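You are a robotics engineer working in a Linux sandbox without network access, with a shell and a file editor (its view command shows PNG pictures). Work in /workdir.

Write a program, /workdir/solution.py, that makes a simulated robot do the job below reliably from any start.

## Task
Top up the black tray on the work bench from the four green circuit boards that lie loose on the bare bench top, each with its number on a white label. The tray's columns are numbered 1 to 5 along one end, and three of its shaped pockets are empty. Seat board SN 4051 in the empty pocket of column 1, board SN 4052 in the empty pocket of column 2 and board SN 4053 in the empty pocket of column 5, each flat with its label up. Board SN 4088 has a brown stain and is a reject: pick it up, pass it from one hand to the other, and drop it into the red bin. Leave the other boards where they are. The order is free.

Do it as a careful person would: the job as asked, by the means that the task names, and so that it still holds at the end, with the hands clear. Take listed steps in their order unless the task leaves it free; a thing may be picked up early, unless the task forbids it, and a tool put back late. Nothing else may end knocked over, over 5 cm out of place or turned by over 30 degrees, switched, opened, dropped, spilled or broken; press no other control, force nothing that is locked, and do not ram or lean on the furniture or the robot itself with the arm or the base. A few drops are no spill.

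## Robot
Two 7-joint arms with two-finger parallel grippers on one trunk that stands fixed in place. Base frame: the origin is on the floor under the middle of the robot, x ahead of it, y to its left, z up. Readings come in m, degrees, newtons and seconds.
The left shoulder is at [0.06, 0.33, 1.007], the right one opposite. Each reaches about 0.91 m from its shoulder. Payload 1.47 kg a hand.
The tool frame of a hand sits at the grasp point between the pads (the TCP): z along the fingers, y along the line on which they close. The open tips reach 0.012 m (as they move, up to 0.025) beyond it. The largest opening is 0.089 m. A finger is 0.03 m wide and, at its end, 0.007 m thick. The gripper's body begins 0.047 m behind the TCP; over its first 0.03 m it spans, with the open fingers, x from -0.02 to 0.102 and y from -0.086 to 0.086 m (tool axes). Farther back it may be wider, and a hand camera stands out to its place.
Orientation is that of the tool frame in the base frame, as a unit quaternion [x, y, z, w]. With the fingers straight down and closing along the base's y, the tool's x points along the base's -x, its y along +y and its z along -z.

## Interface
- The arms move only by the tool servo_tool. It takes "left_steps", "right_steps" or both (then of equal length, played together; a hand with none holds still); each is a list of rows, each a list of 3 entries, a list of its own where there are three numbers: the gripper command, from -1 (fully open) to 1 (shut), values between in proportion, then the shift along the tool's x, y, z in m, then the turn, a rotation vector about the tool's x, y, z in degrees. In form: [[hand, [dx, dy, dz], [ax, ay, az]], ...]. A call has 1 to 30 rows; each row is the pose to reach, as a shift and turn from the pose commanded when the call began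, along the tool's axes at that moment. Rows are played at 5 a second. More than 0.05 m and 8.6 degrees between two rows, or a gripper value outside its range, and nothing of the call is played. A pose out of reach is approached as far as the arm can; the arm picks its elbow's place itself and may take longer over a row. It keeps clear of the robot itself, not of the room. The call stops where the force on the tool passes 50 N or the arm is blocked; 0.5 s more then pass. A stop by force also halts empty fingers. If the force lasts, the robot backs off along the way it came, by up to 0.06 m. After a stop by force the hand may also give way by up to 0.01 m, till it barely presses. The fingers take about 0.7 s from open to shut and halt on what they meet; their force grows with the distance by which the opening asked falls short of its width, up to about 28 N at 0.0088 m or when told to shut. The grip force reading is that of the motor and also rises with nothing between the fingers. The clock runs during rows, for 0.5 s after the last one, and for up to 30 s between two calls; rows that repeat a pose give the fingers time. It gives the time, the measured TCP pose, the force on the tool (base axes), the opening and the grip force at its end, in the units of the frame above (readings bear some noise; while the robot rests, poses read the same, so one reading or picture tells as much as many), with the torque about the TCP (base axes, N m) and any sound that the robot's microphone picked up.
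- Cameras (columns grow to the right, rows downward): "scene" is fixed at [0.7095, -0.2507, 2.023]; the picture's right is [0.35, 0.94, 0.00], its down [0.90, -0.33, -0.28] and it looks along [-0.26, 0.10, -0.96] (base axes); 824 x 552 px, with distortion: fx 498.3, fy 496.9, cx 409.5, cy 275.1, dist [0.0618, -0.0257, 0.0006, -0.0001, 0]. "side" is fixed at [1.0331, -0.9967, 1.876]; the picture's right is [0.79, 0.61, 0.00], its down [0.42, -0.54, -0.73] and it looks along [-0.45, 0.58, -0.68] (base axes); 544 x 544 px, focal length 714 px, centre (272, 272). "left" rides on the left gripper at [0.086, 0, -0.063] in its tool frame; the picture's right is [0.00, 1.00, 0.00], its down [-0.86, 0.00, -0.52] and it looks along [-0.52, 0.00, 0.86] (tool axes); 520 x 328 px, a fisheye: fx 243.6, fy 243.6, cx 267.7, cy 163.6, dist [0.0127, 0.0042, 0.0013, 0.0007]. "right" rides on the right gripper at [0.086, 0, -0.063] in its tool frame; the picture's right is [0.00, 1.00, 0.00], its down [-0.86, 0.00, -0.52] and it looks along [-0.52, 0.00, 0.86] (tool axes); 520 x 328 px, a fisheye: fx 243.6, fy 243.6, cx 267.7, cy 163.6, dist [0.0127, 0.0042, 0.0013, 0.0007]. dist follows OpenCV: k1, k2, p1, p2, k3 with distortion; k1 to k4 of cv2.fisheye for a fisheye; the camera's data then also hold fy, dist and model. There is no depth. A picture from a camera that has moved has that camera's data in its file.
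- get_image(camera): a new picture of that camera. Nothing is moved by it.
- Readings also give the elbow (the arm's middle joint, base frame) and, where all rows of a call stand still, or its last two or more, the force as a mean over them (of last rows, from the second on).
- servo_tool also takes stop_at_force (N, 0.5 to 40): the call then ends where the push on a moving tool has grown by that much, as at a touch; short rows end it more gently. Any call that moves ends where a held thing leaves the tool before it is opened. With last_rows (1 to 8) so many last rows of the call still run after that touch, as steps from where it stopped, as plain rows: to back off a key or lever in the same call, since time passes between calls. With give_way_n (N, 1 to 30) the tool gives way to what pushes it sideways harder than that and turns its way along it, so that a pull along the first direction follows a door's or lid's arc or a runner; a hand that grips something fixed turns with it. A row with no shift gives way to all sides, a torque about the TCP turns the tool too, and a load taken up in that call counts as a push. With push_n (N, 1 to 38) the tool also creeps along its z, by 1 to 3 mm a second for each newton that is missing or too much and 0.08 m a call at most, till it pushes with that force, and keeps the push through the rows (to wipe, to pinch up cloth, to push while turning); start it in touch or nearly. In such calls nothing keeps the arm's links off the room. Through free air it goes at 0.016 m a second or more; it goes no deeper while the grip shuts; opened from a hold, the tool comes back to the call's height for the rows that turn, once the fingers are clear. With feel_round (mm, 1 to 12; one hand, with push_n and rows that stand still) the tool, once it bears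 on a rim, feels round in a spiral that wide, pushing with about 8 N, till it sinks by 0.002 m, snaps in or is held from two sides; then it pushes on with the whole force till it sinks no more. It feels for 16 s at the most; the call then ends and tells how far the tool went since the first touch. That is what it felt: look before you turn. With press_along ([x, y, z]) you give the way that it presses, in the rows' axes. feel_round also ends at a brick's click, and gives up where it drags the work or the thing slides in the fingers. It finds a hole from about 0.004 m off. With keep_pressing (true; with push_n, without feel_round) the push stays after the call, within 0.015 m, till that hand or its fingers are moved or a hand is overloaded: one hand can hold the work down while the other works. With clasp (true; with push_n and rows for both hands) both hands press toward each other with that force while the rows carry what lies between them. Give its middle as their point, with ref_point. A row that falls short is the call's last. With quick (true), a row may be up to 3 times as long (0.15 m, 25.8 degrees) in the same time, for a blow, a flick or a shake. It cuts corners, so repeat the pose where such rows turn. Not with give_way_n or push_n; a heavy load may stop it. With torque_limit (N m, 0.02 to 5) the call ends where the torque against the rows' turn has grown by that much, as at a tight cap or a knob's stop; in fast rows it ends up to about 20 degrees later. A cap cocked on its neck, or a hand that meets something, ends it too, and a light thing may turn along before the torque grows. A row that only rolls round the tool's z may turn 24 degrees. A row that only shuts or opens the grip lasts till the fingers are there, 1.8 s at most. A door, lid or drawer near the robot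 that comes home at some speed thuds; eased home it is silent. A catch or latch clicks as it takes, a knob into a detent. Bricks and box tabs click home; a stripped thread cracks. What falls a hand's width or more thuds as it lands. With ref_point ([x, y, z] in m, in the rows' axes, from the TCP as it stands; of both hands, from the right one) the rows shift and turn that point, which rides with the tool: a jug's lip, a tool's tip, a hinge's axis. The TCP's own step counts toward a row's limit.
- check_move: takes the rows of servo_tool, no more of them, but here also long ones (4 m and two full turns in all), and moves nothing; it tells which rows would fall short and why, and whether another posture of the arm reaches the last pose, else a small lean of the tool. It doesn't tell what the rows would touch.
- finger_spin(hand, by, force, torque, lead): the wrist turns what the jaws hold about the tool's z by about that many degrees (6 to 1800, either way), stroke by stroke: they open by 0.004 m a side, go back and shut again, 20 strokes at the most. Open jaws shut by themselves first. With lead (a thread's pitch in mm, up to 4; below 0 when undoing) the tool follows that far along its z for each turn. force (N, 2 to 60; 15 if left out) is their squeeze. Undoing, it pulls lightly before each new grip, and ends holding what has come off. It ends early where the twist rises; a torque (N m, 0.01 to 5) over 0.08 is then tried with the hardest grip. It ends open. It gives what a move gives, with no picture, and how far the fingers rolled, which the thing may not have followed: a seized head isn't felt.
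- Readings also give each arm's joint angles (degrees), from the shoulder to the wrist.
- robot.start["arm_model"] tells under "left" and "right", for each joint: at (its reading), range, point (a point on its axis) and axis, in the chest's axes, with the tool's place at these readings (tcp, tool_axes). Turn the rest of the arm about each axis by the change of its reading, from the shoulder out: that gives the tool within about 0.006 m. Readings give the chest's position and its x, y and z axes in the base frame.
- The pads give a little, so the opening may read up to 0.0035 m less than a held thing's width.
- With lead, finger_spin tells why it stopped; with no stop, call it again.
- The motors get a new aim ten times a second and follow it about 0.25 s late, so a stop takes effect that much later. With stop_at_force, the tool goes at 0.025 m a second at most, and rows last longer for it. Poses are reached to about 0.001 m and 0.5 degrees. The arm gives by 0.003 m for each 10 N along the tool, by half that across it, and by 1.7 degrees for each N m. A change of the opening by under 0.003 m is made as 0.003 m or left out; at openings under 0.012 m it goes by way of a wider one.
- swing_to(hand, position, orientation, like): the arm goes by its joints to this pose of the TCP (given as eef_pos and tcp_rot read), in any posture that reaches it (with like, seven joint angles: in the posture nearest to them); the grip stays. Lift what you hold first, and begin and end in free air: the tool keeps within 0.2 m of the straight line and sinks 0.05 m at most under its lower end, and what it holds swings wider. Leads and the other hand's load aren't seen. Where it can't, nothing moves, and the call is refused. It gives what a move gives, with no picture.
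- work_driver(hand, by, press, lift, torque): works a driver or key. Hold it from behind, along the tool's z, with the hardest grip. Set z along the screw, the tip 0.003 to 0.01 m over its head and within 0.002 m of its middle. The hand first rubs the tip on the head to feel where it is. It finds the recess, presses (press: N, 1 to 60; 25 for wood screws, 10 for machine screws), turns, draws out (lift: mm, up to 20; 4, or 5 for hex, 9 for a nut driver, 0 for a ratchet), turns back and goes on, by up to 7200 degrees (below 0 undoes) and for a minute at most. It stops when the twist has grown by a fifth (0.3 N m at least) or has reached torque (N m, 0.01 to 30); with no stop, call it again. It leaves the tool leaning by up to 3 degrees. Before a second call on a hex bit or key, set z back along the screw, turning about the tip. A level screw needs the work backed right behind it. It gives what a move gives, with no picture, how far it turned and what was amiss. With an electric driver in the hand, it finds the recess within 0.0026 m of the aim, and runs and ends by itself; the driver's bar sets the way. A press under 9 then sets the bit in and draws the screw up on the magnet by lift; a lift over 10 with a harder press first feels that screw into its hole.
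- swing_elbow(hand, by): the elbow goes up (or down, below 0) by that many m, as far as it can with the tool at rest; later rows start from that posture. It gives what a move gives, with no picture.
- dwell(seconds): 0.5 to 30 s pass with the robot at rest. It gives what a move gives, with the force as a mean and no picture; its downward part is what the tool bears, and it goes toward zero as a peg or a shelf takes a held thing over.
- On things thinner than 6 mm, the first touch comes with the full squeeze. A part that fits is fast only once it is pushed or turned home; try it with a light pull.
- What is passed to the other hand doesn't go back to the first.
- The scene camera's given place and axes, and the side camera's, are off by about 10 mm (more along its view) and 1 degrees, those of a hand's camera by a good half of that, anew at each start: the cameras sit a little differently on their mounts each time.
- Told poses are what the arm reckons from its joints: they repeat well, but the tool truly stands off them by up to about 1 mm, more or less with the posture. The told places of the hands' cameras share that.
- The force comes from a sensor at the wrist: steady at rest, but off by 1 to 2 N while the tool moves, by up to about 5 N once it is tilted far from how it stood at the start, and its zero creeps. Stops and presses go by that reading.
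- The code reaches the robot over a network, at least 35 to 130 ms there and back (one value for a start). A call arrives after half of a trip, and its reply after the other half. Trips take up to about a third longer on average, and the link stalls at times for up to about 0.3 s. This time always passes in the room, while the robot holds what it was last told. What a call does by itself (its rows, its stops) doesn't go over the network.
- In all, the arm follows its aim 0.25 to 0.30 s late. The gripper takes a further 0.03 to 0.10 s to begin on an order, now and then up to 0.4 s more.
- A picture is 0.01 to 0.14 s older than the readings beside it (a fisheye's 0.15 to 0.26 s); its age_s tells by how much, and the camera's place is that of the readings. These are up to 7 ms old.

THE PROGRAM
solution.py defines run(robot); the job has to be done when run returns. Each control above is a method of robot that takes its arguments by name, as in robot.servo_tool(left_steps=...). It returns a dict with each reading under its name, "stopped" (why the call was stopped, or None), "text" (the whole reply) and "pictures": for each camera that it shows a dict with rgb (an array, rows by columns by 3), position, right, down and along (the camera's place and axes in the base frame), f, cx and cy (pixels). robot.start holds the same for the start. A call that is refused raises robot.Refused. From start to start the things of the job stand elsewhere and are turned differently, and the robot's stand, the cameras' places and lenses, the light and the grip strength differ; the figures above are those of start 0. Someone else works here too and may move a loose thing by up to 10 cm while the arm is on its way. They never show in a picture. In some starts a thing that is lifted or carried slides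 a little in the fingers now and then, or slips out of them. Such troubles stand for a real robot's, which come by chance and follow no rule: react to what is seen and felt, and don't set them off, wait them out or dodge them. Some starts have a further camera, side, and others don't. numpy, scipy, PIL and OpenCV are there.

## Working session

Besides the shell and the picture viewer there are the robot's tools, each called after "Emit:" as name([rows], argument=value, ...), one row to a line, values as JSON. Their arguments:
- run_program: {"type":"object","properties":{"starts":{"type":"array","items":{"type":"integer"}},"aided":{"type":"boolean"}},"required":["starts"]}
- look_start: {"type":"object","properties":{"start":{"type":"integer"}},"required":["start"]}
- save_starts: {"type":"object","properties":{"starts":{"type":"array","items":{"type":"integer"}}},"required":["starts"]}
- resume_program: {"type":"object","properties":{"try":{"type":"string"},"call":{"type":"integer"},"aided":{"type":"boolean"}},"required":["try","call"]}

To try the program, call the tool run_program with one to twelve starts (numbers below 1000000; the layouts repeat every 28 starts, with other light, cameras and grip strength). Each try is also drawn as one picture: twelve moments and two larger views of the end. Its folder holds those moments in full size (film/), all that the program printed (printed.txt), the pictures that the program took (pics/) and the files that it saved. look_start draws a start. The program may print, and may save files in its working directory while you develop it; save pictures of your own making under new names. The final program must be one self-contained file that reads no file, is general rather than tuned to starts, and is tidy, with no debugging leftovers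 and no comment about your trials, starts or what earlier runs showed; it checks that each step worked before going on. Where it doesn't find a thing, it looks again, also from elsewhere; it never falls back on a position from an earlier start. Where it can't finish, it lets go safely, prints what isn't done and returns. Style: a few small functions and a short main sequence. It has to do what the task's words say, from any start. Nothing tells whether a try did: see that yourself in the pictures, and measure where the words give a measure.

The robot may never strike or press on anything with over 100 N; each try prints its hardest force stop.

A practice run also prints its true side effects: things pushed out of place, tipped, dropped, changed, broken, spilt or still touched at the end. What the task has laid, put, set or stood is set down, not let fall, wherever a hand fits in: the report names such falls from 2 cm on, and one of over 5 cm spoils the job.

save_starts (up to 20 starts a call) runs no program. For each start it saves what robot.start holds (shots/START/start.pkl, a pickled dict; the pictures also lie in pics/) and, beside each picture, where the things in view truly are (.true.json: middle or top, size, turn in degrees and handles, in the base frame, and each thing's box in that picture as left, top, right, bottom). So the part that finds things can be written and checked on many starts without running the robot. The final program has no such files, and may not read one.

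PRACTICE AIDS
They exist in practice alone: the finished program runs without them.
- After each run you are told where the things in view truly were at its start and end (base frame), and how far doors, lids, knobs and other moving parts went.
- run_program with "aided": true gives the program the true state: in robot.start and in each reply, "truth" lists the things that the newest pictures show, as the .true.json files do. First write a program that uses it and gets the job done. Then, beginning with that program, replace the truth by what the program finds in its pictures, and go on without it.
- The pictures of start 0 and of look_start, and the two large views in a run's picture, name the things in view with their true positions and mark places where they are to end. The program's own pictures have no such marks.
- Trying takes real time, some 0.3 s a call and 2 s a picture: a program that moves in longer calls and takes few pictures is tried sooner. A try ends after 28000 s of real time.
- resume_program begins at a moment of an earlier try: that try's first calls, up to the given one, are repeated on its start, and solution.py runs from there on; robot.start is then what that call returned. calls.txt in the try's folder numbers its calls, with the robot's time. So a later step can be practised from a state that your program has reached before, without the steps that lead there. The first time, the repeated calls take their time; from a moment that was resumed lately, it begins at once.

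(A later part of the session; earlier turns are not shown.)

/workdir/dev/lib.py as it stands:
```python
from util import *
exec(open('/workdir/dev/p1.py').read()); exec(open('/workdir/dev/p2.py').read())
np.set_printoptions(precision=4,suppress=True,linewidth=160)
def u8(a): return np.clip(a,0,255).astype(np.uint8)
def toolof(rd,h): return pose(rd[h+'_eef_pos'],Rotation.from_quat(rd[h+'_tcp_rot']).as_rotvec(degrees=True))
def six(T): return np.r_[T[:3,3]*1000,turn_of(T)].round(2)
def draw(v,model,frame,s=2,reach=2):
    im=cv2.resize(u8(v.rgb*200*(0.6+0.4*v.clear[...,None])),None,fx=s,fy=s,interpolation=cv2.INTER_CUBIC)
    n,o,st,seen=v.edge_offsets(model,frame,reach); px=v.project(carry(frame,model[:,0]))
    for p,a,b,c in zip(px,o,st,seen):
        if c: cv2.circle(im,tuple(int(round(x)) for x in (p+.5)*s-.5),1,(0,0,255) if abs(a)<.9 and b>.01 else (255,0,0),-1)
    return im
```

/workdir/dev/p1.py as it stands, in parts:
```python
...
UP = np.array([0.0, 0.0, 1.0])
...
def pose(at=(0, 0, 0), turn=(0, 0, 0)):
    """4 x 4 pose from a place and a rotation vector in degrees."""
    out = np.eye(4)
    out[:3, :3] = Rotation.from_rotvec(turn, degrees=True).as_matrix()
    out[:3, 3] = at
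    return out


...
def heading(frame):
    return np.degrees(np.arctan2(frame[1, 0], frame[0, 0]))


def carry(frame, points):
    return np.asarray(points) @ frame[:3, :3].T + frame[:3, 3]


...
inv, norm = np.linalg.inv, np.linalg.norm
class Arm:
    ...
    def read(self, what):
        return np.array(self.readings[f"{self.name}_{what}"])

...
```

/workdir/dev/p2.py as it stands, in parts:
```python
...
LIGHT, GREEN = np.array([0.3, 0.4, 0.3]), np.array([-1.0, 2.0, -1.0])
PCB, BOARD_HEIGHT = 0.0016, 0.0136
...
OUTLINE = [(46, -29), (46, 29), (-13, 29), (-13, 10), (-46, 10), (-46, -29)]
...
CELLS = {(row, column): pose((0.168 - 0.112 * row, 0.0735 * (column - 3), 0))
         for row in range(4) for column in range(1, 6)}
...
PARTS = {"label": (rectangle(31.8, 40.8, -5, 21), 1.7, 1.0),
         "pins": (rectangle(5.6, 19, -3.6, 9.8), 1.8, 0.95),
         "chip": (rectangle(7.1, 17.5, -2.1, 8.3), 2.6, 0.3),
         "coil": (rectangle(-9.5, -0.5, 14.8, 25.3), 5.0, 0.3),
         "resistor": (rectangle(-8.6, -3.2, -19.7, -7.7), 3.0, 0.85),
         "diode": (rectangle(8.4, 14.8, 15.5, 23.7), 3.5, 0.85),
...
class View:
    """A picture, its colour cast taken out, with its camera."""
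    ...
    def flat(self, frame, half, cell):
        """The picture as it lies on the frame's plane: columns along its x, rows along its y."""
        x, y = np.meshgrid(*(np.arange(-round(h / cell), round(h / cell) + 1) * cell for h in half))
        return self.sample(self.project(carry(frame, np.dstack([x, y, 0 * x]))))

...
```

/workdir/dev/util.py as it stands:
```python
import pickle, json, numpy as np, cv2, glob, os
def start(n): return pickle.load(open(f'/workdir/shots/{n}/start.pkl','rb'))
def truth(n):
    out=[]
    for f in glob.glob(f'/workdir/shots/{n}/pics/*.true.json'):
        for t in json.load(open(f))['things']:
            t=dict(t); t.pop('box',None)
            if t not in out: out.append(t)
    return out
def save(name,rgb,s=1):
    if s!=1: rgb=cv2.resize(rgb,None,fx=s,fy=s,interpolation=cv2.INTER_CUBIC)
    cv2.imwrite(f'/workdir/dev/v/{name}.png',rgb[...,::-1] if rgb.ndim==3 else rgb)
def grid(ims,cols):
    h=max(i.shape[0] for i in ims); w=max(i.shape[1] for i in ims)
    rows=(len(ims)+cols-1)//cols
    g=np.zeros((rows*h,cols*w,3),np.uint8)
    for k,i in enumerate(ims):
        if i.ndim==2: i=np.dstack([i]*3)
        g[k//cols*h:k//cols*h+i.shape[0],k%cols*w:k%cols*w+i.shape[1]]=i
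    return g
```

View /workdir/dev/v/tops.png

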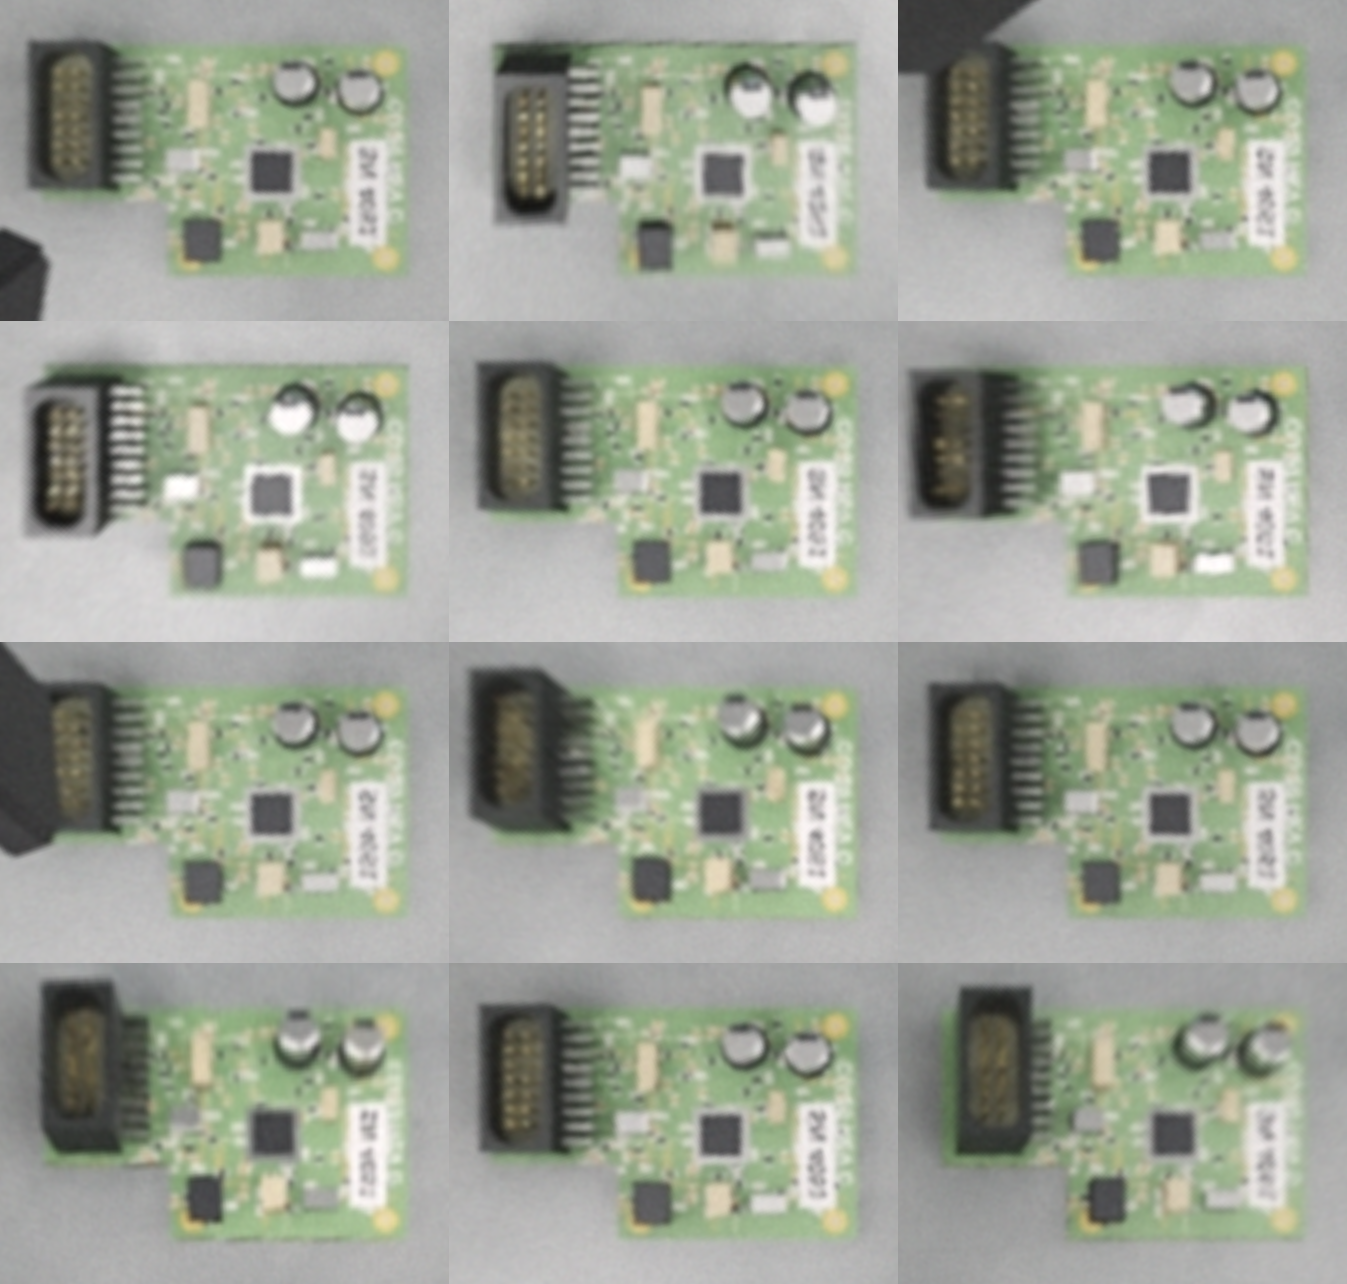

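```bash
cd /workdir/dev; cat > p3.py <<'E'

def board_templates(cell, turns):
    """A board from above at each turn: its greenness, its brightness, and where it is."""
    fine, half = 0.5, round(0.057 / cell)
    middle = 150
    top = np.zeros((2 * middle + 1, 2 * middle + 1, 3), np.float32)
    layers = [(OUTLINE, (1, 0.65, 1))] + [(corners, (0, light, 1)) for corners, _, light in PARTS.values()]
    for corners, colour in layers:
        cv2.fillPoly(top, [np.round(np.array(corners) / fine + middle).astype(np.int32)], colour)
    top = cv2.GaussianBlur(top, (0, 0), 800 * cell / fine)
    out = []
    for turn in turns:
        warp = cv2.getRotationMatrix2D((middle, middle), -turn, fine / 1000 / cell)
        warp[:, 2] += half - middle
        out.append(cv2.warpAffine(top, warp, (2 * half + 1, 2 * half + 1)).reshape(-1, 3))
    green, light, cover = np.transpose(out, (2, 0, 1))
    return green, light / np.maximum(cover, 0.01), cover


def likeness(patches, templates, weights):
    """Weighted correlation of each patch with each template."""
    weights = weights / weights.sum(1, keepdims=True)
    templates = templates - (templates * weights).sum(1, keepdims=True)
    spread = np.square(patches) @ weights.T - np.square(patches @ weights.T)
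    return patches @ (templates * weights).T / np.sqrt((spread + 2e-4) * (np.square(templates) * weights).sum(1))


def spot_boards(view, centre, half, least=0.5):
    """Poses of the boards that lie round this point, at its height."""
    cell, turns = 0.003, np.arange(0, 360, 6)
    green, light, cover = board_templates(cell, turns)
    side = round(np.sqrt(cover.shape[1]))
    colours, seen = view.flat(pose(centre) @ pose(PCB * UP), np.add(half, 0.06), cell / 2)
    colours = cv2.GaussianBlur(colours * seen[..., None], (0, 0), 1)[::2, ::2]
    shade = cv2.GaussianBlur(colours @ LIGHT, (0, 0), 3) + 0.1
    maps = np.float32([colours @ GREEN / shade, colours @ LIGHT])
    blob = cv2.GaussianBlur(maps[0], (0, 0), 6) - cv2.GaussianBlur(maps[0], (0, 0), 14)
    near = cv2.dilate(np.uint8((blob == cv2.dilate(blob, np.ones((9, 9)))) & (blob > 0.008)), np.ones((13, 13)))
    rim = side // 2
    rows, columns = np.nonzero(near[rim:-rim, rim:-rim])
    patches = np.lib.stride_tricks.sliding_window_view(maps, (side, side), (1, 2))[:, rows, columns].reshape(2, len(rows), -1)
    around = np.float32([cv2.dilate(one.reshape(side, side), np.ones((5, 5))).ravel() for one in cover])
    scores = (likeness(patches[0], green, around) + likeness(patches[1], light, cover ** 4)) / 2
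    places = np.column_stack([columns + rim - (blob.shape[1] - 1) / 2, rows + rim - (blob.shape[0] - 1) / 2, 0 * rows]) * cell + centre
    boards = []
    while len(rows) and scores.max() > least:
        place, turn = np.unravel_index(scores.argmax(), scores.shape)
        boards.append(pose(places[place], turns[turn] * UP)); SC.append(scores.max())
        scores[norm(places - places[place], axis=1) < 0.05] = 0
    return boards
SC=[]
E
sed -i "s#exec(open('/workdir/dev/p2.py').read())#exec(open('/workdir/dev/p2.py').read()); exec(open('/workdir/dev/p3.py').read())#" lib.py
cat > t_spot.py <<'E'
from lib import *
import time
for n in range(28):
    s=start(n); T=truth(n); v=View(s['pictures']['scene'])
    SC.clear(); t0=time.time(); B=spot_boards(v,(0.55,0,0.88),(0.6,0.95),0.25); dt=time.time()-t0
    tr=[t for t in T if t['name']=='station tray'][0]; TF=pose(tr['centre'],(0,0,tr['yaw']-90))
    loose=[t for t in T if t['name']=='circuit board' and t['centre'][2]<0.9]
    out=[];used=set()
    for t in loose:
        d=[norm(b[:2,3]-t['centre'][:2]) for b in B]; k=int(np.argmin(d)); used.add(k)
        out.append(f"{SC[k]:.2f}({(B[k][0,3]-t['centre'][0])*1e3:.0f},{(B[k][1,3]-t['centre'][1])*1e3:.0f},{(heading(B[k])-t['yaw']+90+180)%360-180:.0f})")
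    intr=[k for k,b in enumerate(B) if k not in used and np.all(np.abs(carry(inv(TF),b[:3,3])[:2])<(.26,.21))]
    false=[SC[k] for k in range(len(B)) if k not in used and k not in intr]
    print(n,f'{dt:.2f}s',' '.join(out),'| tray',len(intr),np.round([SC[k] for k in intr][::4],2),'| false',np.round(false[:3],2))
E
python t_spot.py
```

```text
0 0.52s 0.74(-9,11,4) 0.79(-10,8,1) 0.76(-12,6,1) 0.85(-12,3,3) | tray 17 [0.81 0.79 0.78 0.76 0.72] | false [0.65 0.65 0.63]Traceback (most recent call last):
  File "/workdir/dev/t_spot.py", line 6, in <module>
    tr=[t for t in T if t['name']=='station tray'][0]; TF=pose(tr['centre'],(0,0,tr['yaw']-90))
       ~~~~~~~~~~~~~~~~~~~~~~~~~~~~~~~~~~~~~~~~~~~^^^
IndexError: list index out of range
```

```bash
cd /workdir/dev; cat >> lib.py <<'E'
def truetray(T):
    t=[t for t in T if t['name']=='station tray pocket B1'][0]
    return pose(t['top'],(0,0,t['yaw']-90))@inv(CELLS[1,1])
E
sed -i "s/    tr=\[t for t in T if t\['name'\]=='station tray'\].*/    TF=truetray(T)/" t_spot.py
sed -i "s/    print(n,f'{dt/    fp=[B[k][:2,3].round(2).tolist() for k in range(len(B)) if k not in used and k not in intr][:2]\n    print(n,fp,f'{dt/" t_spot.py; python t_spot.py
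```

```text
0 [[0.33, -0.46], [0.67, 0.79]] 0.62s 0.74(-9,11,4) 0.79(-10,8,1) 0.76(-12,6,1) 0.85(-12,3,3) | tray 17 [0.81 0.79 0.78 0.76 0.72] | false [0.65 0.65 0.63]
1 [[0.79, -0.76], [0.85, -0.3]] 0.47s 0.81(23,11,-4) 0.84(22,9,1) 0.80(22,9,-2) 0.85(23,9,5) | tray 18 [0.82 0.78 0.78 0.76 0.75] | false [0.68 0.66 0.66]
2 [[0.84, -0.77], [0.32, -0.39]] 0.40s 0.80(-11,-2,1) 0.80(-11,-2,0) 0.80(-11,-3,-1) 0.86(-11,2,0) | tray 17 [0.81 0.79 0.77 0.76 0.71] | false [0.67 0.65 0.64]
3 [[0.99, 0.12], [0.96, 0.95]] 0.44s 0.74(-17,14,-1) 0.83(-15,11,4) 0.84(-15,11,3) 0.80(-20,6,1) | tray 17 [0.82 0.81 0.8  0.78 0.75] | false [0.67 0.67 0.66]
4 [[0.97, 0.8], [0.39, -0.43]] 0.42s 0.74(2,-26,5) 0.80(1,-26,-3) 0.78(-1,-18,-2) 0.85(-7,-16,-0) | tray 17 [0.83 0.82 0.8  0.77 0.68] | false [0.67 0.65 0.63]
5 [[0.29, -0.53], [0.97, -0.15]] 0.37s 0.84(5,7,2) 0.78(5,6,0) 0.88(5,6,1) 0.81(4,2,1) | tray 17 [0.82 0.81 0.8  0.78 0.75] | false [0.66 0.66 0.66]
6 [[0.99, -0.19], [0.89, -0.41]] 0.33s 0.78(-16,16,1) 0.81(-16,14,0) 0.83(-16,14,0) 0.88(-21,17,1) | tray 18 [0.84 0.82 0.8  0.77 0.72] | false [0.67 0.66 0.66]
7 [[0.91, -0.36], [0.34, -0.47]] 0.39s 0.75(18,-8,-1) 0.78(16,-9,-1) 0.73(12,-6,0) 0.87(-3,-7,2) | tray 17 [0.83 0.81 0.78 0.75 0.71] | false [0.66 0.65 0.63]
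8 [[0.81, -0.83], [0.76, 0.74]] 0.31s 0.80(-7,-21,1) 0.79(-4,-14,2) 0.79(-3,-17,-1) 0.84(3,-7,1) | tray 17 [0.8  0.79 0.77 0.75 0.71] | false [0.69 0.67 0.64]
9 [[0.84, -0.82], [0.33, -0.48]] 0.33s 0.72(-13,13,1) 0.80(-11,11,1) 0.81(-9,7,-0) 0.83(7,1,3) | tray 17 [0.79 0.77 0.76 0.74 0.69] | false [0.65 0.65 0.65]
10 [[0.84, -0.84], [1.01, -0.26]] 0.33s 0.83(14,-13,2) 0.85(16,-12,1) 0.82(18,-13,-0) 0.81(10,-5,-1) | tray 17 [0.83 0.82 0.79 0.78 0.74] | false [0.66 0.66 0.65]
11 [[0.53, -0.49], [1.07, -0.28]] 0.41s 0.80(7,6,-1) 0.85(8,6,-2) 0.80(10,7,4) 0.83(10,4,0) | tray 17 [0.82 0.8  0.78 0.76 0.73] | false [0.66 0.64 0.64]
12 [[0.84, -0.38], [0.89, 0.17]] 0.35s 0.78(-12,24,-2) 0.81(-14,23,0) 0.83(-13,25,-2) 0.83(-28,26,-3) | tray 18 [0.8  0.78 0.76 0.74 0.7 ] | false [0.64 0.64 0.63]
13 [[1.01, 0.03], [1.0, -0.06]] 0.31s 0.77(3,-0,3) 0.83(1,-3,1) 0.81(3,-5,4) 0.84(-3,-7,1) | tray 17 [0.82 0.81 0.8  0.78 0.74] | false [0.66 0.66 0.66]
14 [[0.68, -0.55], [0.47, -0.48]] 0.35s 0.78(7,-8,-1) 0.86(10,-11,5) 0.88(12,-12,1) 0.81(28,-25,4) | tray 17 [0.83 0.8  0.79 0.78 0.76] | false [0.66 0.66 0.66]
15 [[0.33, -0.12], [0.34, -0.54]] 0.30s 0.77(5,16,4) 0.85(3,13,0) 0.83(-2,11,2) 0.86(2,-5,-1) | tray 17 [0.82 0.81 0.77 0.73 0.67] | false [0.65 0.65 0.63]
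16 [[0.95, 0.77], [0.44, -0.41]] 0.35s 0.74(26,-4,2) 0.81(23,1,0) 0.76(25,-2,2) 0.76(12,10,3) | tray 18 [0.82 0.79 0.77 0.77 0.73] | false [0.66 0.65 0.63]
17 [[0.88, -0.34], [0.93, -0.34]] 0.26s 0.79(15,-0,1) 0.81(12,-3,-2) 0.83(13,-1,-1) 0.82(8,-3,3) | tray 17 [0.88 0.8  0.78 0.75 0.72] | false [0.65 0.65 0.63]
18 [[0.38, -0.47], [0.84, -0.41]] 0.32s 0.74(3,-5,-2) 0.81(-1,-7,2) 0.76(3,-5,3) 0.80(-8,-19,-2) | tray 17 [0.87 0.78 0.77 0.74 0.71] | false [0.65 0.64 0.64]
19 [[1.02, -0.36], [1.02, -0.21]] 0.38s 0.76(13,-13,2) 0.83(12,-10,-1) 0.82(11,-10,2) 0.81(11,-20,3) | tray 17 [0.83 0.82 0.8  0.79 0.74] | false [0.66 0.66 0.65]
20 [[0.84, 0.54], [0.75, 0.63]] 0.33s 0.74(-23,-18,-1) 0.87(-22,-15,-2) 0.67(-23,-14,0) 0.85(-19,-14,-1) | tray 18 [0.84 0.82 0.8  0.79 0.71] | false [0.65 0.65 0.64]
21 [[1.04, 0.12], [1.04, -0.21]] 0.37s 0.85(23,3,-4) 0.80(23,1,4) 0.82(20,-2,4) 0.85(25,-17,3) | tray 17 [0.83 0.8  0.78 0.78 0.73] | false [0.66 0.66 0.66]
22 [[0.91, 0.76], [0.93, -0.4]] 0.41s 0.80(7,-30,-2) 0.84(5,-24,-1) 0.74(8,-23,-2) 0.86(1,-10,-2) | tray 18 [0.83 0.8  0.79 0.77 0.72] | false [0.65 0.65 0.64]
23 [[0.4, -0.41], [0.96, -0.32]] 0.33s 0.74(8,16,4) 0.83(5,15,1) 0.84(4,16,2) 0.82(0,13,-0) | tray 16 [0.81 0.79 0.75 0.72] | false [0.65 0.65 0.63]
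24 [[0.9, -0.3], [0.64, -0.3]] 0.38s 0.72(-13,-18,4) 0.79(-15,-18,2) 0.78(-15,-14,3) 0.84(-18,-7,4) | tray 17 [0.83 0.82 0.81 0.79 0.72] | false [0.67 0.65 0.64]
25 [[0.87, -0.36], [0.75, 0.71]] 0.28s 0.70(-13,2,1) 0.81(-17,2,2) 0.78(-17,1,-1) 0.82(-22,-9,-1) | tray 17 [0.82 0.79 0.77 0.75 0.72] | false [0.66 0.65 0.63]
26 [[0.78, -0.76], [0.34, -0.42]] 0.41s 0.78(2,1,-1) 0.77(2,-0,-1) 0.75(5,-2,-1) 0.87(4,1,1) | tray 17 [0.81 0.79 0.77 0.77 0.74] | false [0.67 0.65 0.65]
27 [[0.98, -0.42], [0.99, 0.16]] 0.32s 0.69(-17,6,5) 0.81(-16,6,1) 0.81(-19,5,3) 0.87(-10,-5,2) | tray 17 [0.83 0.8  0.79 0.74 0.72] | false [0.66 0.65 0.65]
```

```bash
cd /workdir/dev; python - <<'E'
s=open('p3.py').read()
s=s.replace("""    scores = (likeness(patches[0], green, around) + likeness(patches[1], light, cover ** 4)) / 2
""","""    face = np.float32([cv2.morphologyEx(one.reshape(side, side), cv2.MORPH_CLOSE, np.ones((7, 7))).ravel() for one in green]) ** 2
    parts = np.array([likeness(patches[0], green, around), likeness(patches[1], light, cover ** 4), likeness(patches[1], light, face*cover**4)])
    scores = parts.clip(0).prod(0) ** (1/3)
""").replace("SC.append(scores.max())","SC.append(scores.max()); PP.append(parts[:,place,turn])")+"PP=[]\n"
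open('p3.py','w').write(s)
E
cat > t_spot.py <<'E'
from lib import *
import time
A=[];Bt=[];Fa=[]
for n in range(28):
    s=start(n); T=truth(n); v=View(s['pictures']['scene'])
    SC.clear(); PP.clear(); t0=time.time(); B=spot_boards(v,(0.55,0,0.88),(0.6,0.95),0.25); dt=time.time()-t0
    TF=truetray(T)
    loose=[t for t in T if t['name']=='circuit board' and t['centre'][2]<0.9]
    out=[];used=set()
    for t in loose:
        d=[norm(b[:2,3]-t['centre'][:2]) for b in B]; k=int(np.argmin(d)); used.add(k); A.append([SC[k],*PP[k]])
        out.append(f"{SC[k]:.2f}({(B[k][0,3]-t['centre'][0])*1e3:.0f},{(B[k][1,3]-t['centre'][1])*1e3:.0f},{(heading(B[k])-t['yaw']+90+180)%360-180:.0f})")
    intr=[k for k,b in enumerate(B) if k not in used and np.all(np.abs(carry(inv(TF),b[:3,3])[:2])<(.26,.21))]
    fk=[k for k in range(len(B)) if k not in used and k not in intr]
    Bt+=[[SC[k],*PP[k]] for k in intr[:16]]; Fa+=[[SC[k],*PP[k]] for k in fk[:3]]
    print(n,f'{dt:.2f}s',' '.join(out),'| tray',len(intr),np.round([SC[k] for k in intr][::4],2),'| false',np.round([SC[k] for k in fk[:3]],2),[B[k][:2,3].round(2).tolist() for k in fk[:1]])
for X in (A,Bt,Fa): print(np.percentile(X,[0,5,50,95,100],axis=0).T.round(2))
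E
python t_spot.py
```

```text
0 0.76s 0.68(-12,11,4) 0.73(-10,8,1) 0.66(-12,9,1) 0.81(-12,3,3) | tray 18 [0.74 0.73 0.72 0.67 0.62] | false [0.62 0.59 0.58] [[0.68, 0.77]]
1 0.64s 0.73(23,11,-4) 0.78(22,9,1) 0.73(22,12,-2) 0.80(23,9,5) | tray 18 [0.76 0.72 0.68 0.67 0.65] | false [0.61 0.59 0.58] [[0.83, -0.3]]
2 0.55s 0.69(-11,-2,1) 0.72(-11,-2,6) 0.71(-11,-3,-1) 0.79(-11,2,0) | tray 18 [0.74 0.71 0.68 0.66 0.6 ] | false [0.61 0.6  0.59] [[0.84, -0.77]]
3 0.56s 0.69(-17,14,-1) 0.79(-15,11,4) 0.80(-15,11,3) 0.78(-20,6,1) | tray 17 [0.77 0.76 0.74 0.72 0.67] | false [0.62 0.62 0.62] [[0.81, -0.3]]
4 0.56s 0.71(2,-26,5) 0.75(1,-26,-3) 0.71(-1,-18,-2) 0.82(-7,-16,-0) | tray 17 [0.78 0.76 0.74 0.69 0.56] | false [0.6  0.59 0.58] [[0.96, 0.8]]
5 0.49s 0.80(5,7,2) 0.74(5,9,0) 0.85(5,6,1) 0.78(4,2,1) | tray 17 [0.77 0.76 0.75 0.72 0.69] | false [0.61 0.61 0.6 ] [[0.97, -0.18]]
6 0.51s 0.70(-16,16,1) 0.76(-16,17,0) 0.80(-16,14,0) 0.83(-21,17,1) | tray 18 [0.78 0.76 0.74 0.73 0.65] | false [0.61 0.61 0.6 ] [[0.91, -0.41]]
7 0.63s 0.70(18,-8,-1) 0.73(16,-9,-1) 0.66(12,-6,0) 0.83(-3,-7,2) | tray 17 [0.78 0.74 0.71 0.67 0.61] | false [0.6  0.59 0.57] [[0.91, -0.36]]
8 0.53s 0.70(-7,-21,1) 0.69(-4,-14,2) 0.72(-3,-17,-1) 0.80(3,-7,1) | tray 17 [0.74 0.71 0.67 0.66 0.6 ] | false [0.64 0.63 0.59] [[0.76, 0.73]]
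9 0.47s 0.65(-13,13,1) 0.69(-11,14,1) 0.72(-9,7,-0) 0.77(7,1,3) | tray 17 [0.71 0.69 0.68 0.63 0.58] | false [0.6  0.6  0.59] [[0.84, -0.81]]
10 0.47s 0.78(17,-13,-4) 0.81(16,-12,1) 0.76(18,-13,-0) 0.76(10,-5,-1) | tray 17 [0.78 0.76 0.73 0.71 0.63] | false [0.6 0.6 0.6] [[1.01, -0.26]]
11 0.82s 0.74(7,6,-1) 0.82(8,6,-2) 0.75(10,7,4) 0.81(10,4,0) | tray 17 [0.78 0.75 0.74 0.7  0.65] | false [0.62 0.6  0.59] [[0.54, -0.48]]
12 0.46s 0.70(-12,27,-2) 0.70(-14,23,0) 0.73(-13,25,-2) 0.75(-28,26,-3) | tray 18 [0.73 0.7  0.67 0.65 0.59] | false [0.59 0.59 0.58] [[0.54, 0.12]]
13 0.48s 0.73(3,-0,3) 0.76(1,-3,1) 0.77(3,-5,4) 0.82(-3,-7,1) | tray 18 [0.77 0.76 0.74 0.72 0.66] | false [0.61 0.6  0.6 ] [[1.0, 0.04]]
14 0.69s 0.73(7,-8,-1) 0.84(10,-11,5) 0.85(12,-12,1) 0.78(28,-25,4) | tray 18 [0.78 0.76 0.75 0.73 0.7 ] | false [0.62 0.62 0.61] [[0.68, -0.56]]
15 0.49s 0.72(5,16,4) 0.81(3,13,0) 0.79(-2,11,2) 0.81(2,-5,-1) | tray 17 [0.78 0.75 0.73 0.65 0.57] | false [0.6  0.58 0.58] [[0.33, -0.12]]
16 0.57s 0.66(26,-4,2) 0.73(23,1,0) 0.65(25,-2,8) 0.70(12,10,3) | tray 18 [0.76 0.72 0.69 0.67 0.62] | false [0.61 0.6  0.6 ] [[0.95, 0.77]]
17 0.47s 0.73(15,-0,1) 0.76(12,-3,-2) 0.78(10,-1,-1) 0.76(8,-3,3) | tray 17 [0.81 0.74 0.72 0.68 0.63] | false [0.6  0.58 0.57] [[0.88, -0.34]]
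18 0.47s 0.66(3,-2,-2) 0.77(-1,-7,2) 0.70(3,-5,3) 0.76(-11,-19,4) | tray 17 [0.82 0.72 0.71 0.65 0.62] | false [0.6  0.6  0.58] [[1.06, 0.42]]
19 0.61s 0.71(13,-13,2) 0.81(12,-10,5) 0.79(11,-10,2) 0.78(11,-20,3) | tray 17 [0.79 0.78 0.76 0.74 0.65] | false [0.61 0.61 0.61] [[1.03, -0.36]]
20 0.56s 0.69(-23,-15,-1) 0.81(-22,-15,-2) 0.59(-23,-14,0) 0.83(-19,-14,5) | tray 18 [0.79 0.77 0.75 0.74 0.6 ] | false [0.6  0.6  0.59] [[0.88, 0.42]]
21 0.83s 0.81(23,3,-4) 0.77(23,1,4) 0.78(20,-2,4) 0.83(25,-17,3) | tray 17 [0.8  0.77 0.74 0.73 0.67] | false [0.61 0.61 0.61] [[0.46, -0.49]]
22 0.69s 0.74(7,-30,-2) 0.75(5,-24,-1) 0.66(8,-23,-2) 0.84(1,-10,-2) | tray 18 [0.76 0.74 0.72 0.69 0.59] | false [0.6  0.6  0.59] [[0.92, 0.76]]
23 0.44s 0.69(5,16,4) 0.78(5,15,1) 0.79(4,16,2) 0.78(0,13,-0) | tray 16 [0.75 0.73 0.66 0.62] | false [0.59 0.59 0.57] [[0.4, -0.41]]
24 0.55s 0.68(-16,-15,4) 0.74(-15,-18,2) 0.70(-15,-14,3) 0.81(-18,-7,4) | tray 17 [0.79 0.77 0.75 0.71 0.64] | false [0.61 0.59 0.58] [[0.9, -0.3]]
25 0.44s 0.58(-10,2,-5) 0.73(-17,2,2) 0.66(-17,1,-1) 0.74(-22,-9,5) | tray 17 [0.74 0.71 0.67 0.65 0.61] | false [0.61 0.6  0.58] [[0.87, -0.36]]
26 0.55s 0.69(2,1,-1) 0.70(2,-0,5) 0.68(2,2,-1) 0.83(4,1,1) | tray 18 [0.74 0.72 0.69 0.67 0.62] | false [0.6 0.6 0.6] [[0.76, -0.75]]
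27 0.48s 0.64(-17,6,5) 0.77(-16,6,1) 0.73(-19,5,3) 0.84(-10,-5,2) | tray 17 [0.79 0.74 0.73 0.68 0.64] | false [0.6  0.59 0.59] [[0.98, -0.42]]
[[0.58 0.66 0.75 0.83 0.85]
 [0.64 0.7  0.81 0.87 0.89]
 [0.62 0.72 0.82 0.89 0.91]
 [0.39 0.52 0.65 0.78 0.8 ]]
[[0.48 0.63 0.72 0.78 0.82]
 [0.44 0.76 0.82 0.86 0.89]
 [0.56 0.66 0.75 0.81 0.9 ]
 [0.42 0.48 0.62 0.7  0.74]]
[[0.57 0.58 0.6  0.62 0.64]
 [0.41 0.42 0.46 0.5  0.52]
 [0.7  0.75 0.84 0.86 0.86]
 [0.49 0.51 0.56 0.62 0.66]]
```

```bash
cd /workdir/dev; python - <<'E'
s=open('p3.py').read()
s=s.replace("""    face = np.float32([cv2.morphologyEx(one.reshape(side, side), cv2.MORPH_CLOSE, np.ones((7, 7))).ravel() for one in green]) ** 2
""","").replace(", likeness(patches[1], light, face*cover**4)])","])").replace("parts.clip(0).prod(0) ** (1/3)","parts.min(0)")
open('p3.py','w').write(s)
E
python t_spot.py
```

```text
0 0.54s 0.71(-9,11,4) 0.78(-10,8,1) 0.72(-12,9,1) 0.85(-12,3,3) | tray 17 [0.78 0.76 0.74 0.7  0.66] | false [0.62 0.53 0.49] [[0.67, 0.79]]
1 0.36s 0.81(20,11,2) 0.83(22,9,1) 0.79(22,12,-2) 0.83(23,9,-1) | tray 18 [0.8  0.75 0.75 0.73 0.69] | false [0.6  0.56 0.55] [[0.81, 0.84]]
2 0.35s 0.74(-11,-2,1) 0.79(-11,-2,6) 0.77(-11,-3,-7) 0.84(-11,2,0) | tray 17 [0.78 0.76 0.73 0.71 0.62] | false [0.5 0.5 0.5] [[0.18, -0.11]]
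3 0.35s 0.74(-17,14,-1) 0.83(-15,11,4) 0.84(-15,11,3) 0.77(-20,6,1) | tray 17 [0.79 0.78 0.75 0.73 0.7 ] | false [0.53 0.52 0.51] [[0.78, 0.79]]
4 0.35s 0.71(2,-29,5) 0.78(1,-26,-3) 0.76(-1,-18,-2) 0.84(-7,-13,-0) | tray 17 [0.8  0.79 0.76 0.72 0.61] | false [0.55 0.55 0.53] [[0.83, 0.79]]
5 0.46s 0.81(5,7,2) 0.75(5,9,0) 0.87(5,6,1) 0.81(4,2,1) | tray 17 [0.81 0.79 0.77 0.74 0.72] | false [0.49 0.48 0.48] [[1.08, -0.82]]
6 0.35s 0.74(-16,16,-5) 0.80(-16,14,0) 0.82(-16,14,0) 0.88(-21,17,1) | tray 18 [0.81 0.78 0.77 0.74 0.65] | false [0.59 0.51 0.5 ] [[0.76, 0.75]]
7 0.42s 0.68(21,-11,-1) 0.74(16,-9,-1) 0.68(12,-6,0) 0.87(-3,-7,2) | tray 17 [0.81 0.77 0.74 0.71 0.64] | false [0.55 0.54 0.51] [[0.8, 0.71]]
8 0.33s 0.78(-7,-21,1) 0.74(-4,-14,2) 0.76(-6,-17,-1) 0.84(3,-7,1) | tray 17 [0.77 0.75 0.71 0.69 0.64] | false [0.58 0.54 0.54] [[0.68, 0.77]]
9 0.32s 0.72(-13,13,1) 0.77(-11,14,1) 0.76(-9,10,-0) 0.81(7,1,3) | tray 17 [0.77 0.75 0.73 0.7  0.6 ] | false [0.57 0.54 0.52] [[0.68, 0.81]]
10 0.41s 0.83(14,-13,2) 0.84(16,-12,1) 0.80(18,-13,-0) 0.80(13,-5,-1) | tray 17 [0.8  0.78 0.76 0.73 0.66] | false [0.49 0.49 0.48] [[0.77, 0.16]]
11 0.46s 0.79(7,6,-1) 0.82(8,6,-2) 0.78(10,4,4) 0.80(10,7,0) | tray 17 [0.81 0.79 0.77 0.73 0.67] | false [0.53 0.51 0.51] [[0.84, 0.74]]
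12 0.30s 0.77(-12,24,-2) 0.77(-14,23,0) 0.81(-13,25,-2) 0.80(-28,26,-3) | tray 18 [0.77 0.74 0.71 0.69 0.62] | false [0.5  0.5  0.48] [[0.89, 0.17]]
13 0.30s 0.73(3,-0,3) 0.82(1,-3,1) 0.79(3,-5,4) 0.82(-3,-7,1) | tray 17 [0.8  0.78 0.76 0.74 0.69] | false [0.49 0.49 0.48] [[0.57, -0.3]]
14 0.35s 0.75(7,-8,-1) 0.84(10,-11,5) 0.85(12,-12,1) 0.79(25,-25,4) | tray 17 [0.82 0.8  0.78 0.76 0.72] | false [0.58 0.55 0.53] [[0.69, 0.77]]
15 0.40s 0.75(5,16,4) 0.84(3,13,0) 0.82(-2,11,2) 0.86(2,-5,-1) | tray 17 [0.82 0.79 0.76 0.68 0.58] | false [0.53 0.52 0.5 ] [[0.09, -0.69]]
16 0.37s 0.74(26,-4,2) 0.80(23,1,0) 0.73(25,-2,8) 0.76(12,10,3) | tray 18 [0.8  0.76 0.73 0.71 0.68] | false [0.58 0.56 0.55] [[0.8, 0.77]]
17 0.27s 0.78(15,-0,1) 0.81(12,-3,-2) 0.83(10,-1,-1) 0.81(8,-3,3) | tray 17 [0.88 0.76 0.75 0.69 0.64] | false [0.5  0.48 0.48] [[0.35, -0.67]]
18 0.27s 0.74(3,-5,-2) 0.77(2,-7,2) 0.75(3,-5,3) 0.78(-11,-19,4) | tray 17 [0.85 0.76 0.74 0.69 0.63] | false [0.49 0.49 0.48] [[0.95, 0.09]]
19 0.35s 0.75(13,-13,2) 0.78(12,-10,-1) 0.76(11,-10,2) 0.80(11,-20,3) | tray 17 [0.83 0.81 0.8  0.78 0.68] | false [0.53 0.5  0.49] [[0.81, 0.55]]
20 0.37s 0.73(-23,-18,-1) 0.87(-22,-15,-2) 0.66(-14,-32,-90) 0.84(-19,-14,-1) | tray 18 [0.8  0.78 0.78 0.76 0.64] | false [0.49 0.47 0.46] [[0.99, -0.17]]
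21 0.39s 0.81(23,3,2) 0.72(23,1,4) 0.75(20,-2,4) 0.84(25,-17,3) | tray 17 [0.81 0.78 0.77 0.76 0.72] | false [0.53 0.53 0.52] [[0.81, 0.83]]
22 0.40s 0.78(7,-30,-2) 0.82(5,-24,-1) 0.74(8,-23,-2) 0.82(-2,-10,4) | tray 18 [0.8  0.77 0.75 0.73 0.65] | false [0.55 0.55 0.53] [[0.69, 0.72]]
23 0.27s 0.73(5,16,4) 0.81(5,15,1) 0.82(4,16,2) 0.80(0,13,-0) | tray 16 [0.81 0.77 0.72 0.66] | false [0.5  0.5  0.49] [[0.97, -0.33]]
24 0.34s 0.71(-13,-18,4) 0.77(-15,-18,2) 0.73(-15,-14,9) 0.84(-18,-7,4) | tray 17 [0.82 0.79 0.76 0.73 0.67] | false [0.62 0.58 0.54] [[0.68, 0.77]]
25 0.34s 0.69(-13,2,1) 0.79(-17,2,2) 0.72(-17,1,-1) 0.81(-22,-9,-1) | tray 17 [0.78 0.75 0.72 0.69 0.63] | false [0.57 0.53 0.51] [[0.68, 0.75]]
26 0.47s 0.76(2,1,-1) 0.76(2,-0,-1) 0.74(2,2,-1) 0.86(4,1,1) | tray 17 [0.78 0.75 0.72 0.7  0.66] | false [0.56 0.55 0.54] [[0.78, 0.82]]
27 0.34s 0.64(-17,6,5) 0.77(-16,6,1) 0.79(-19,5,-3) 0.86(-10,-2,2) | tray 17 [0.81 0.77 0.76 0.69 0.63] | false [0.63 0.57 0.54] [[0.72, 0.8]]
[[0.64 0.71 0.79 0.86 0.88]
 [0.66 0.72 0.8  0.87 0.89]
 [0.64 0.72 0.81 0.88 0.91]]
[[0.49 0.67 0.75 0.81 0.88]
 [0.5  0.71 0.8  0.86 0.89]
 [0.49 0.67 0.75 0.81 0.88]]
[[0.46 0.48 0.52 0.59 0.63]
 [0.46 0.48 0.52 0.59 0.63]
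 [0.48 0.52 0.61 0.8  0.84]]
```

```bash
cd /workdir/dev; cat > t_g.py <<'E'
from lib import *
ims=[]
for n in (0,7,11,20,24,27):
    s=start(n); v=View(s['pictures']['scene'])
    colours, seen = v.flat(pose((0.55,0,0.88)), (0.6,0.95), 0.004)
    colours=colours*seen[...,None]
    shade = cv2.GaussianBlur(colours @ LIGHT, (0, 0), 2) + 0.1
    g=colours@GREEN/shade
    ims+= [u8(colours*200).transpose(1,0,2)[::-1,::-1].transpose(0,1,2), u8(128+g*128).T[::-1,::-1]]
    T=truth(n)
    print(n,[round(float(np.percentile(g[int((t['centre'][1]+.95)/.004)-10:int((t['centre'][1]+.95)/.004)+10,int((t['centre'][0]+.05)/.004)-10:int((t['centre'][0]+.05)/.004)+10],95)),2) for t in T if t['name']=='circuit board'], g.max().round(2))
save('g',grid(ims,4))
E
python t_g.py
```

```text
0 [0.21, 0.22, 0.23, 0.3, 0.34, 0.29, 0.33, 0.31, 0.3, 0.31, 0.29] 1.69
7 [0.2, 0.23, 0.24, 0.32, 0.31, 0.32, 0.3, 0.33, 0.31, 0.32, 0.3] 1.12
11 [0.22, 0.25, 0.26, 0.33, 0.31, 0.31, 0.32, 0.32] 1.16
20 [0.23, 0.28, 0.25, 0.37, 0.29, 0.3, 0.31, 0.35, 0.32, 0.36] 1.01
24 [0.21, 0.25, 0.26, 0.33, 0.32, 0.32, 0.3, 0.3, 0.32, 0.31, 0.33] 1.56
27 [0.2, 0.24, 0.22, 0.33, 0.31, 0.28, 0.32, 0.31, 0.31, 0.3, 0.29] 1.61
```

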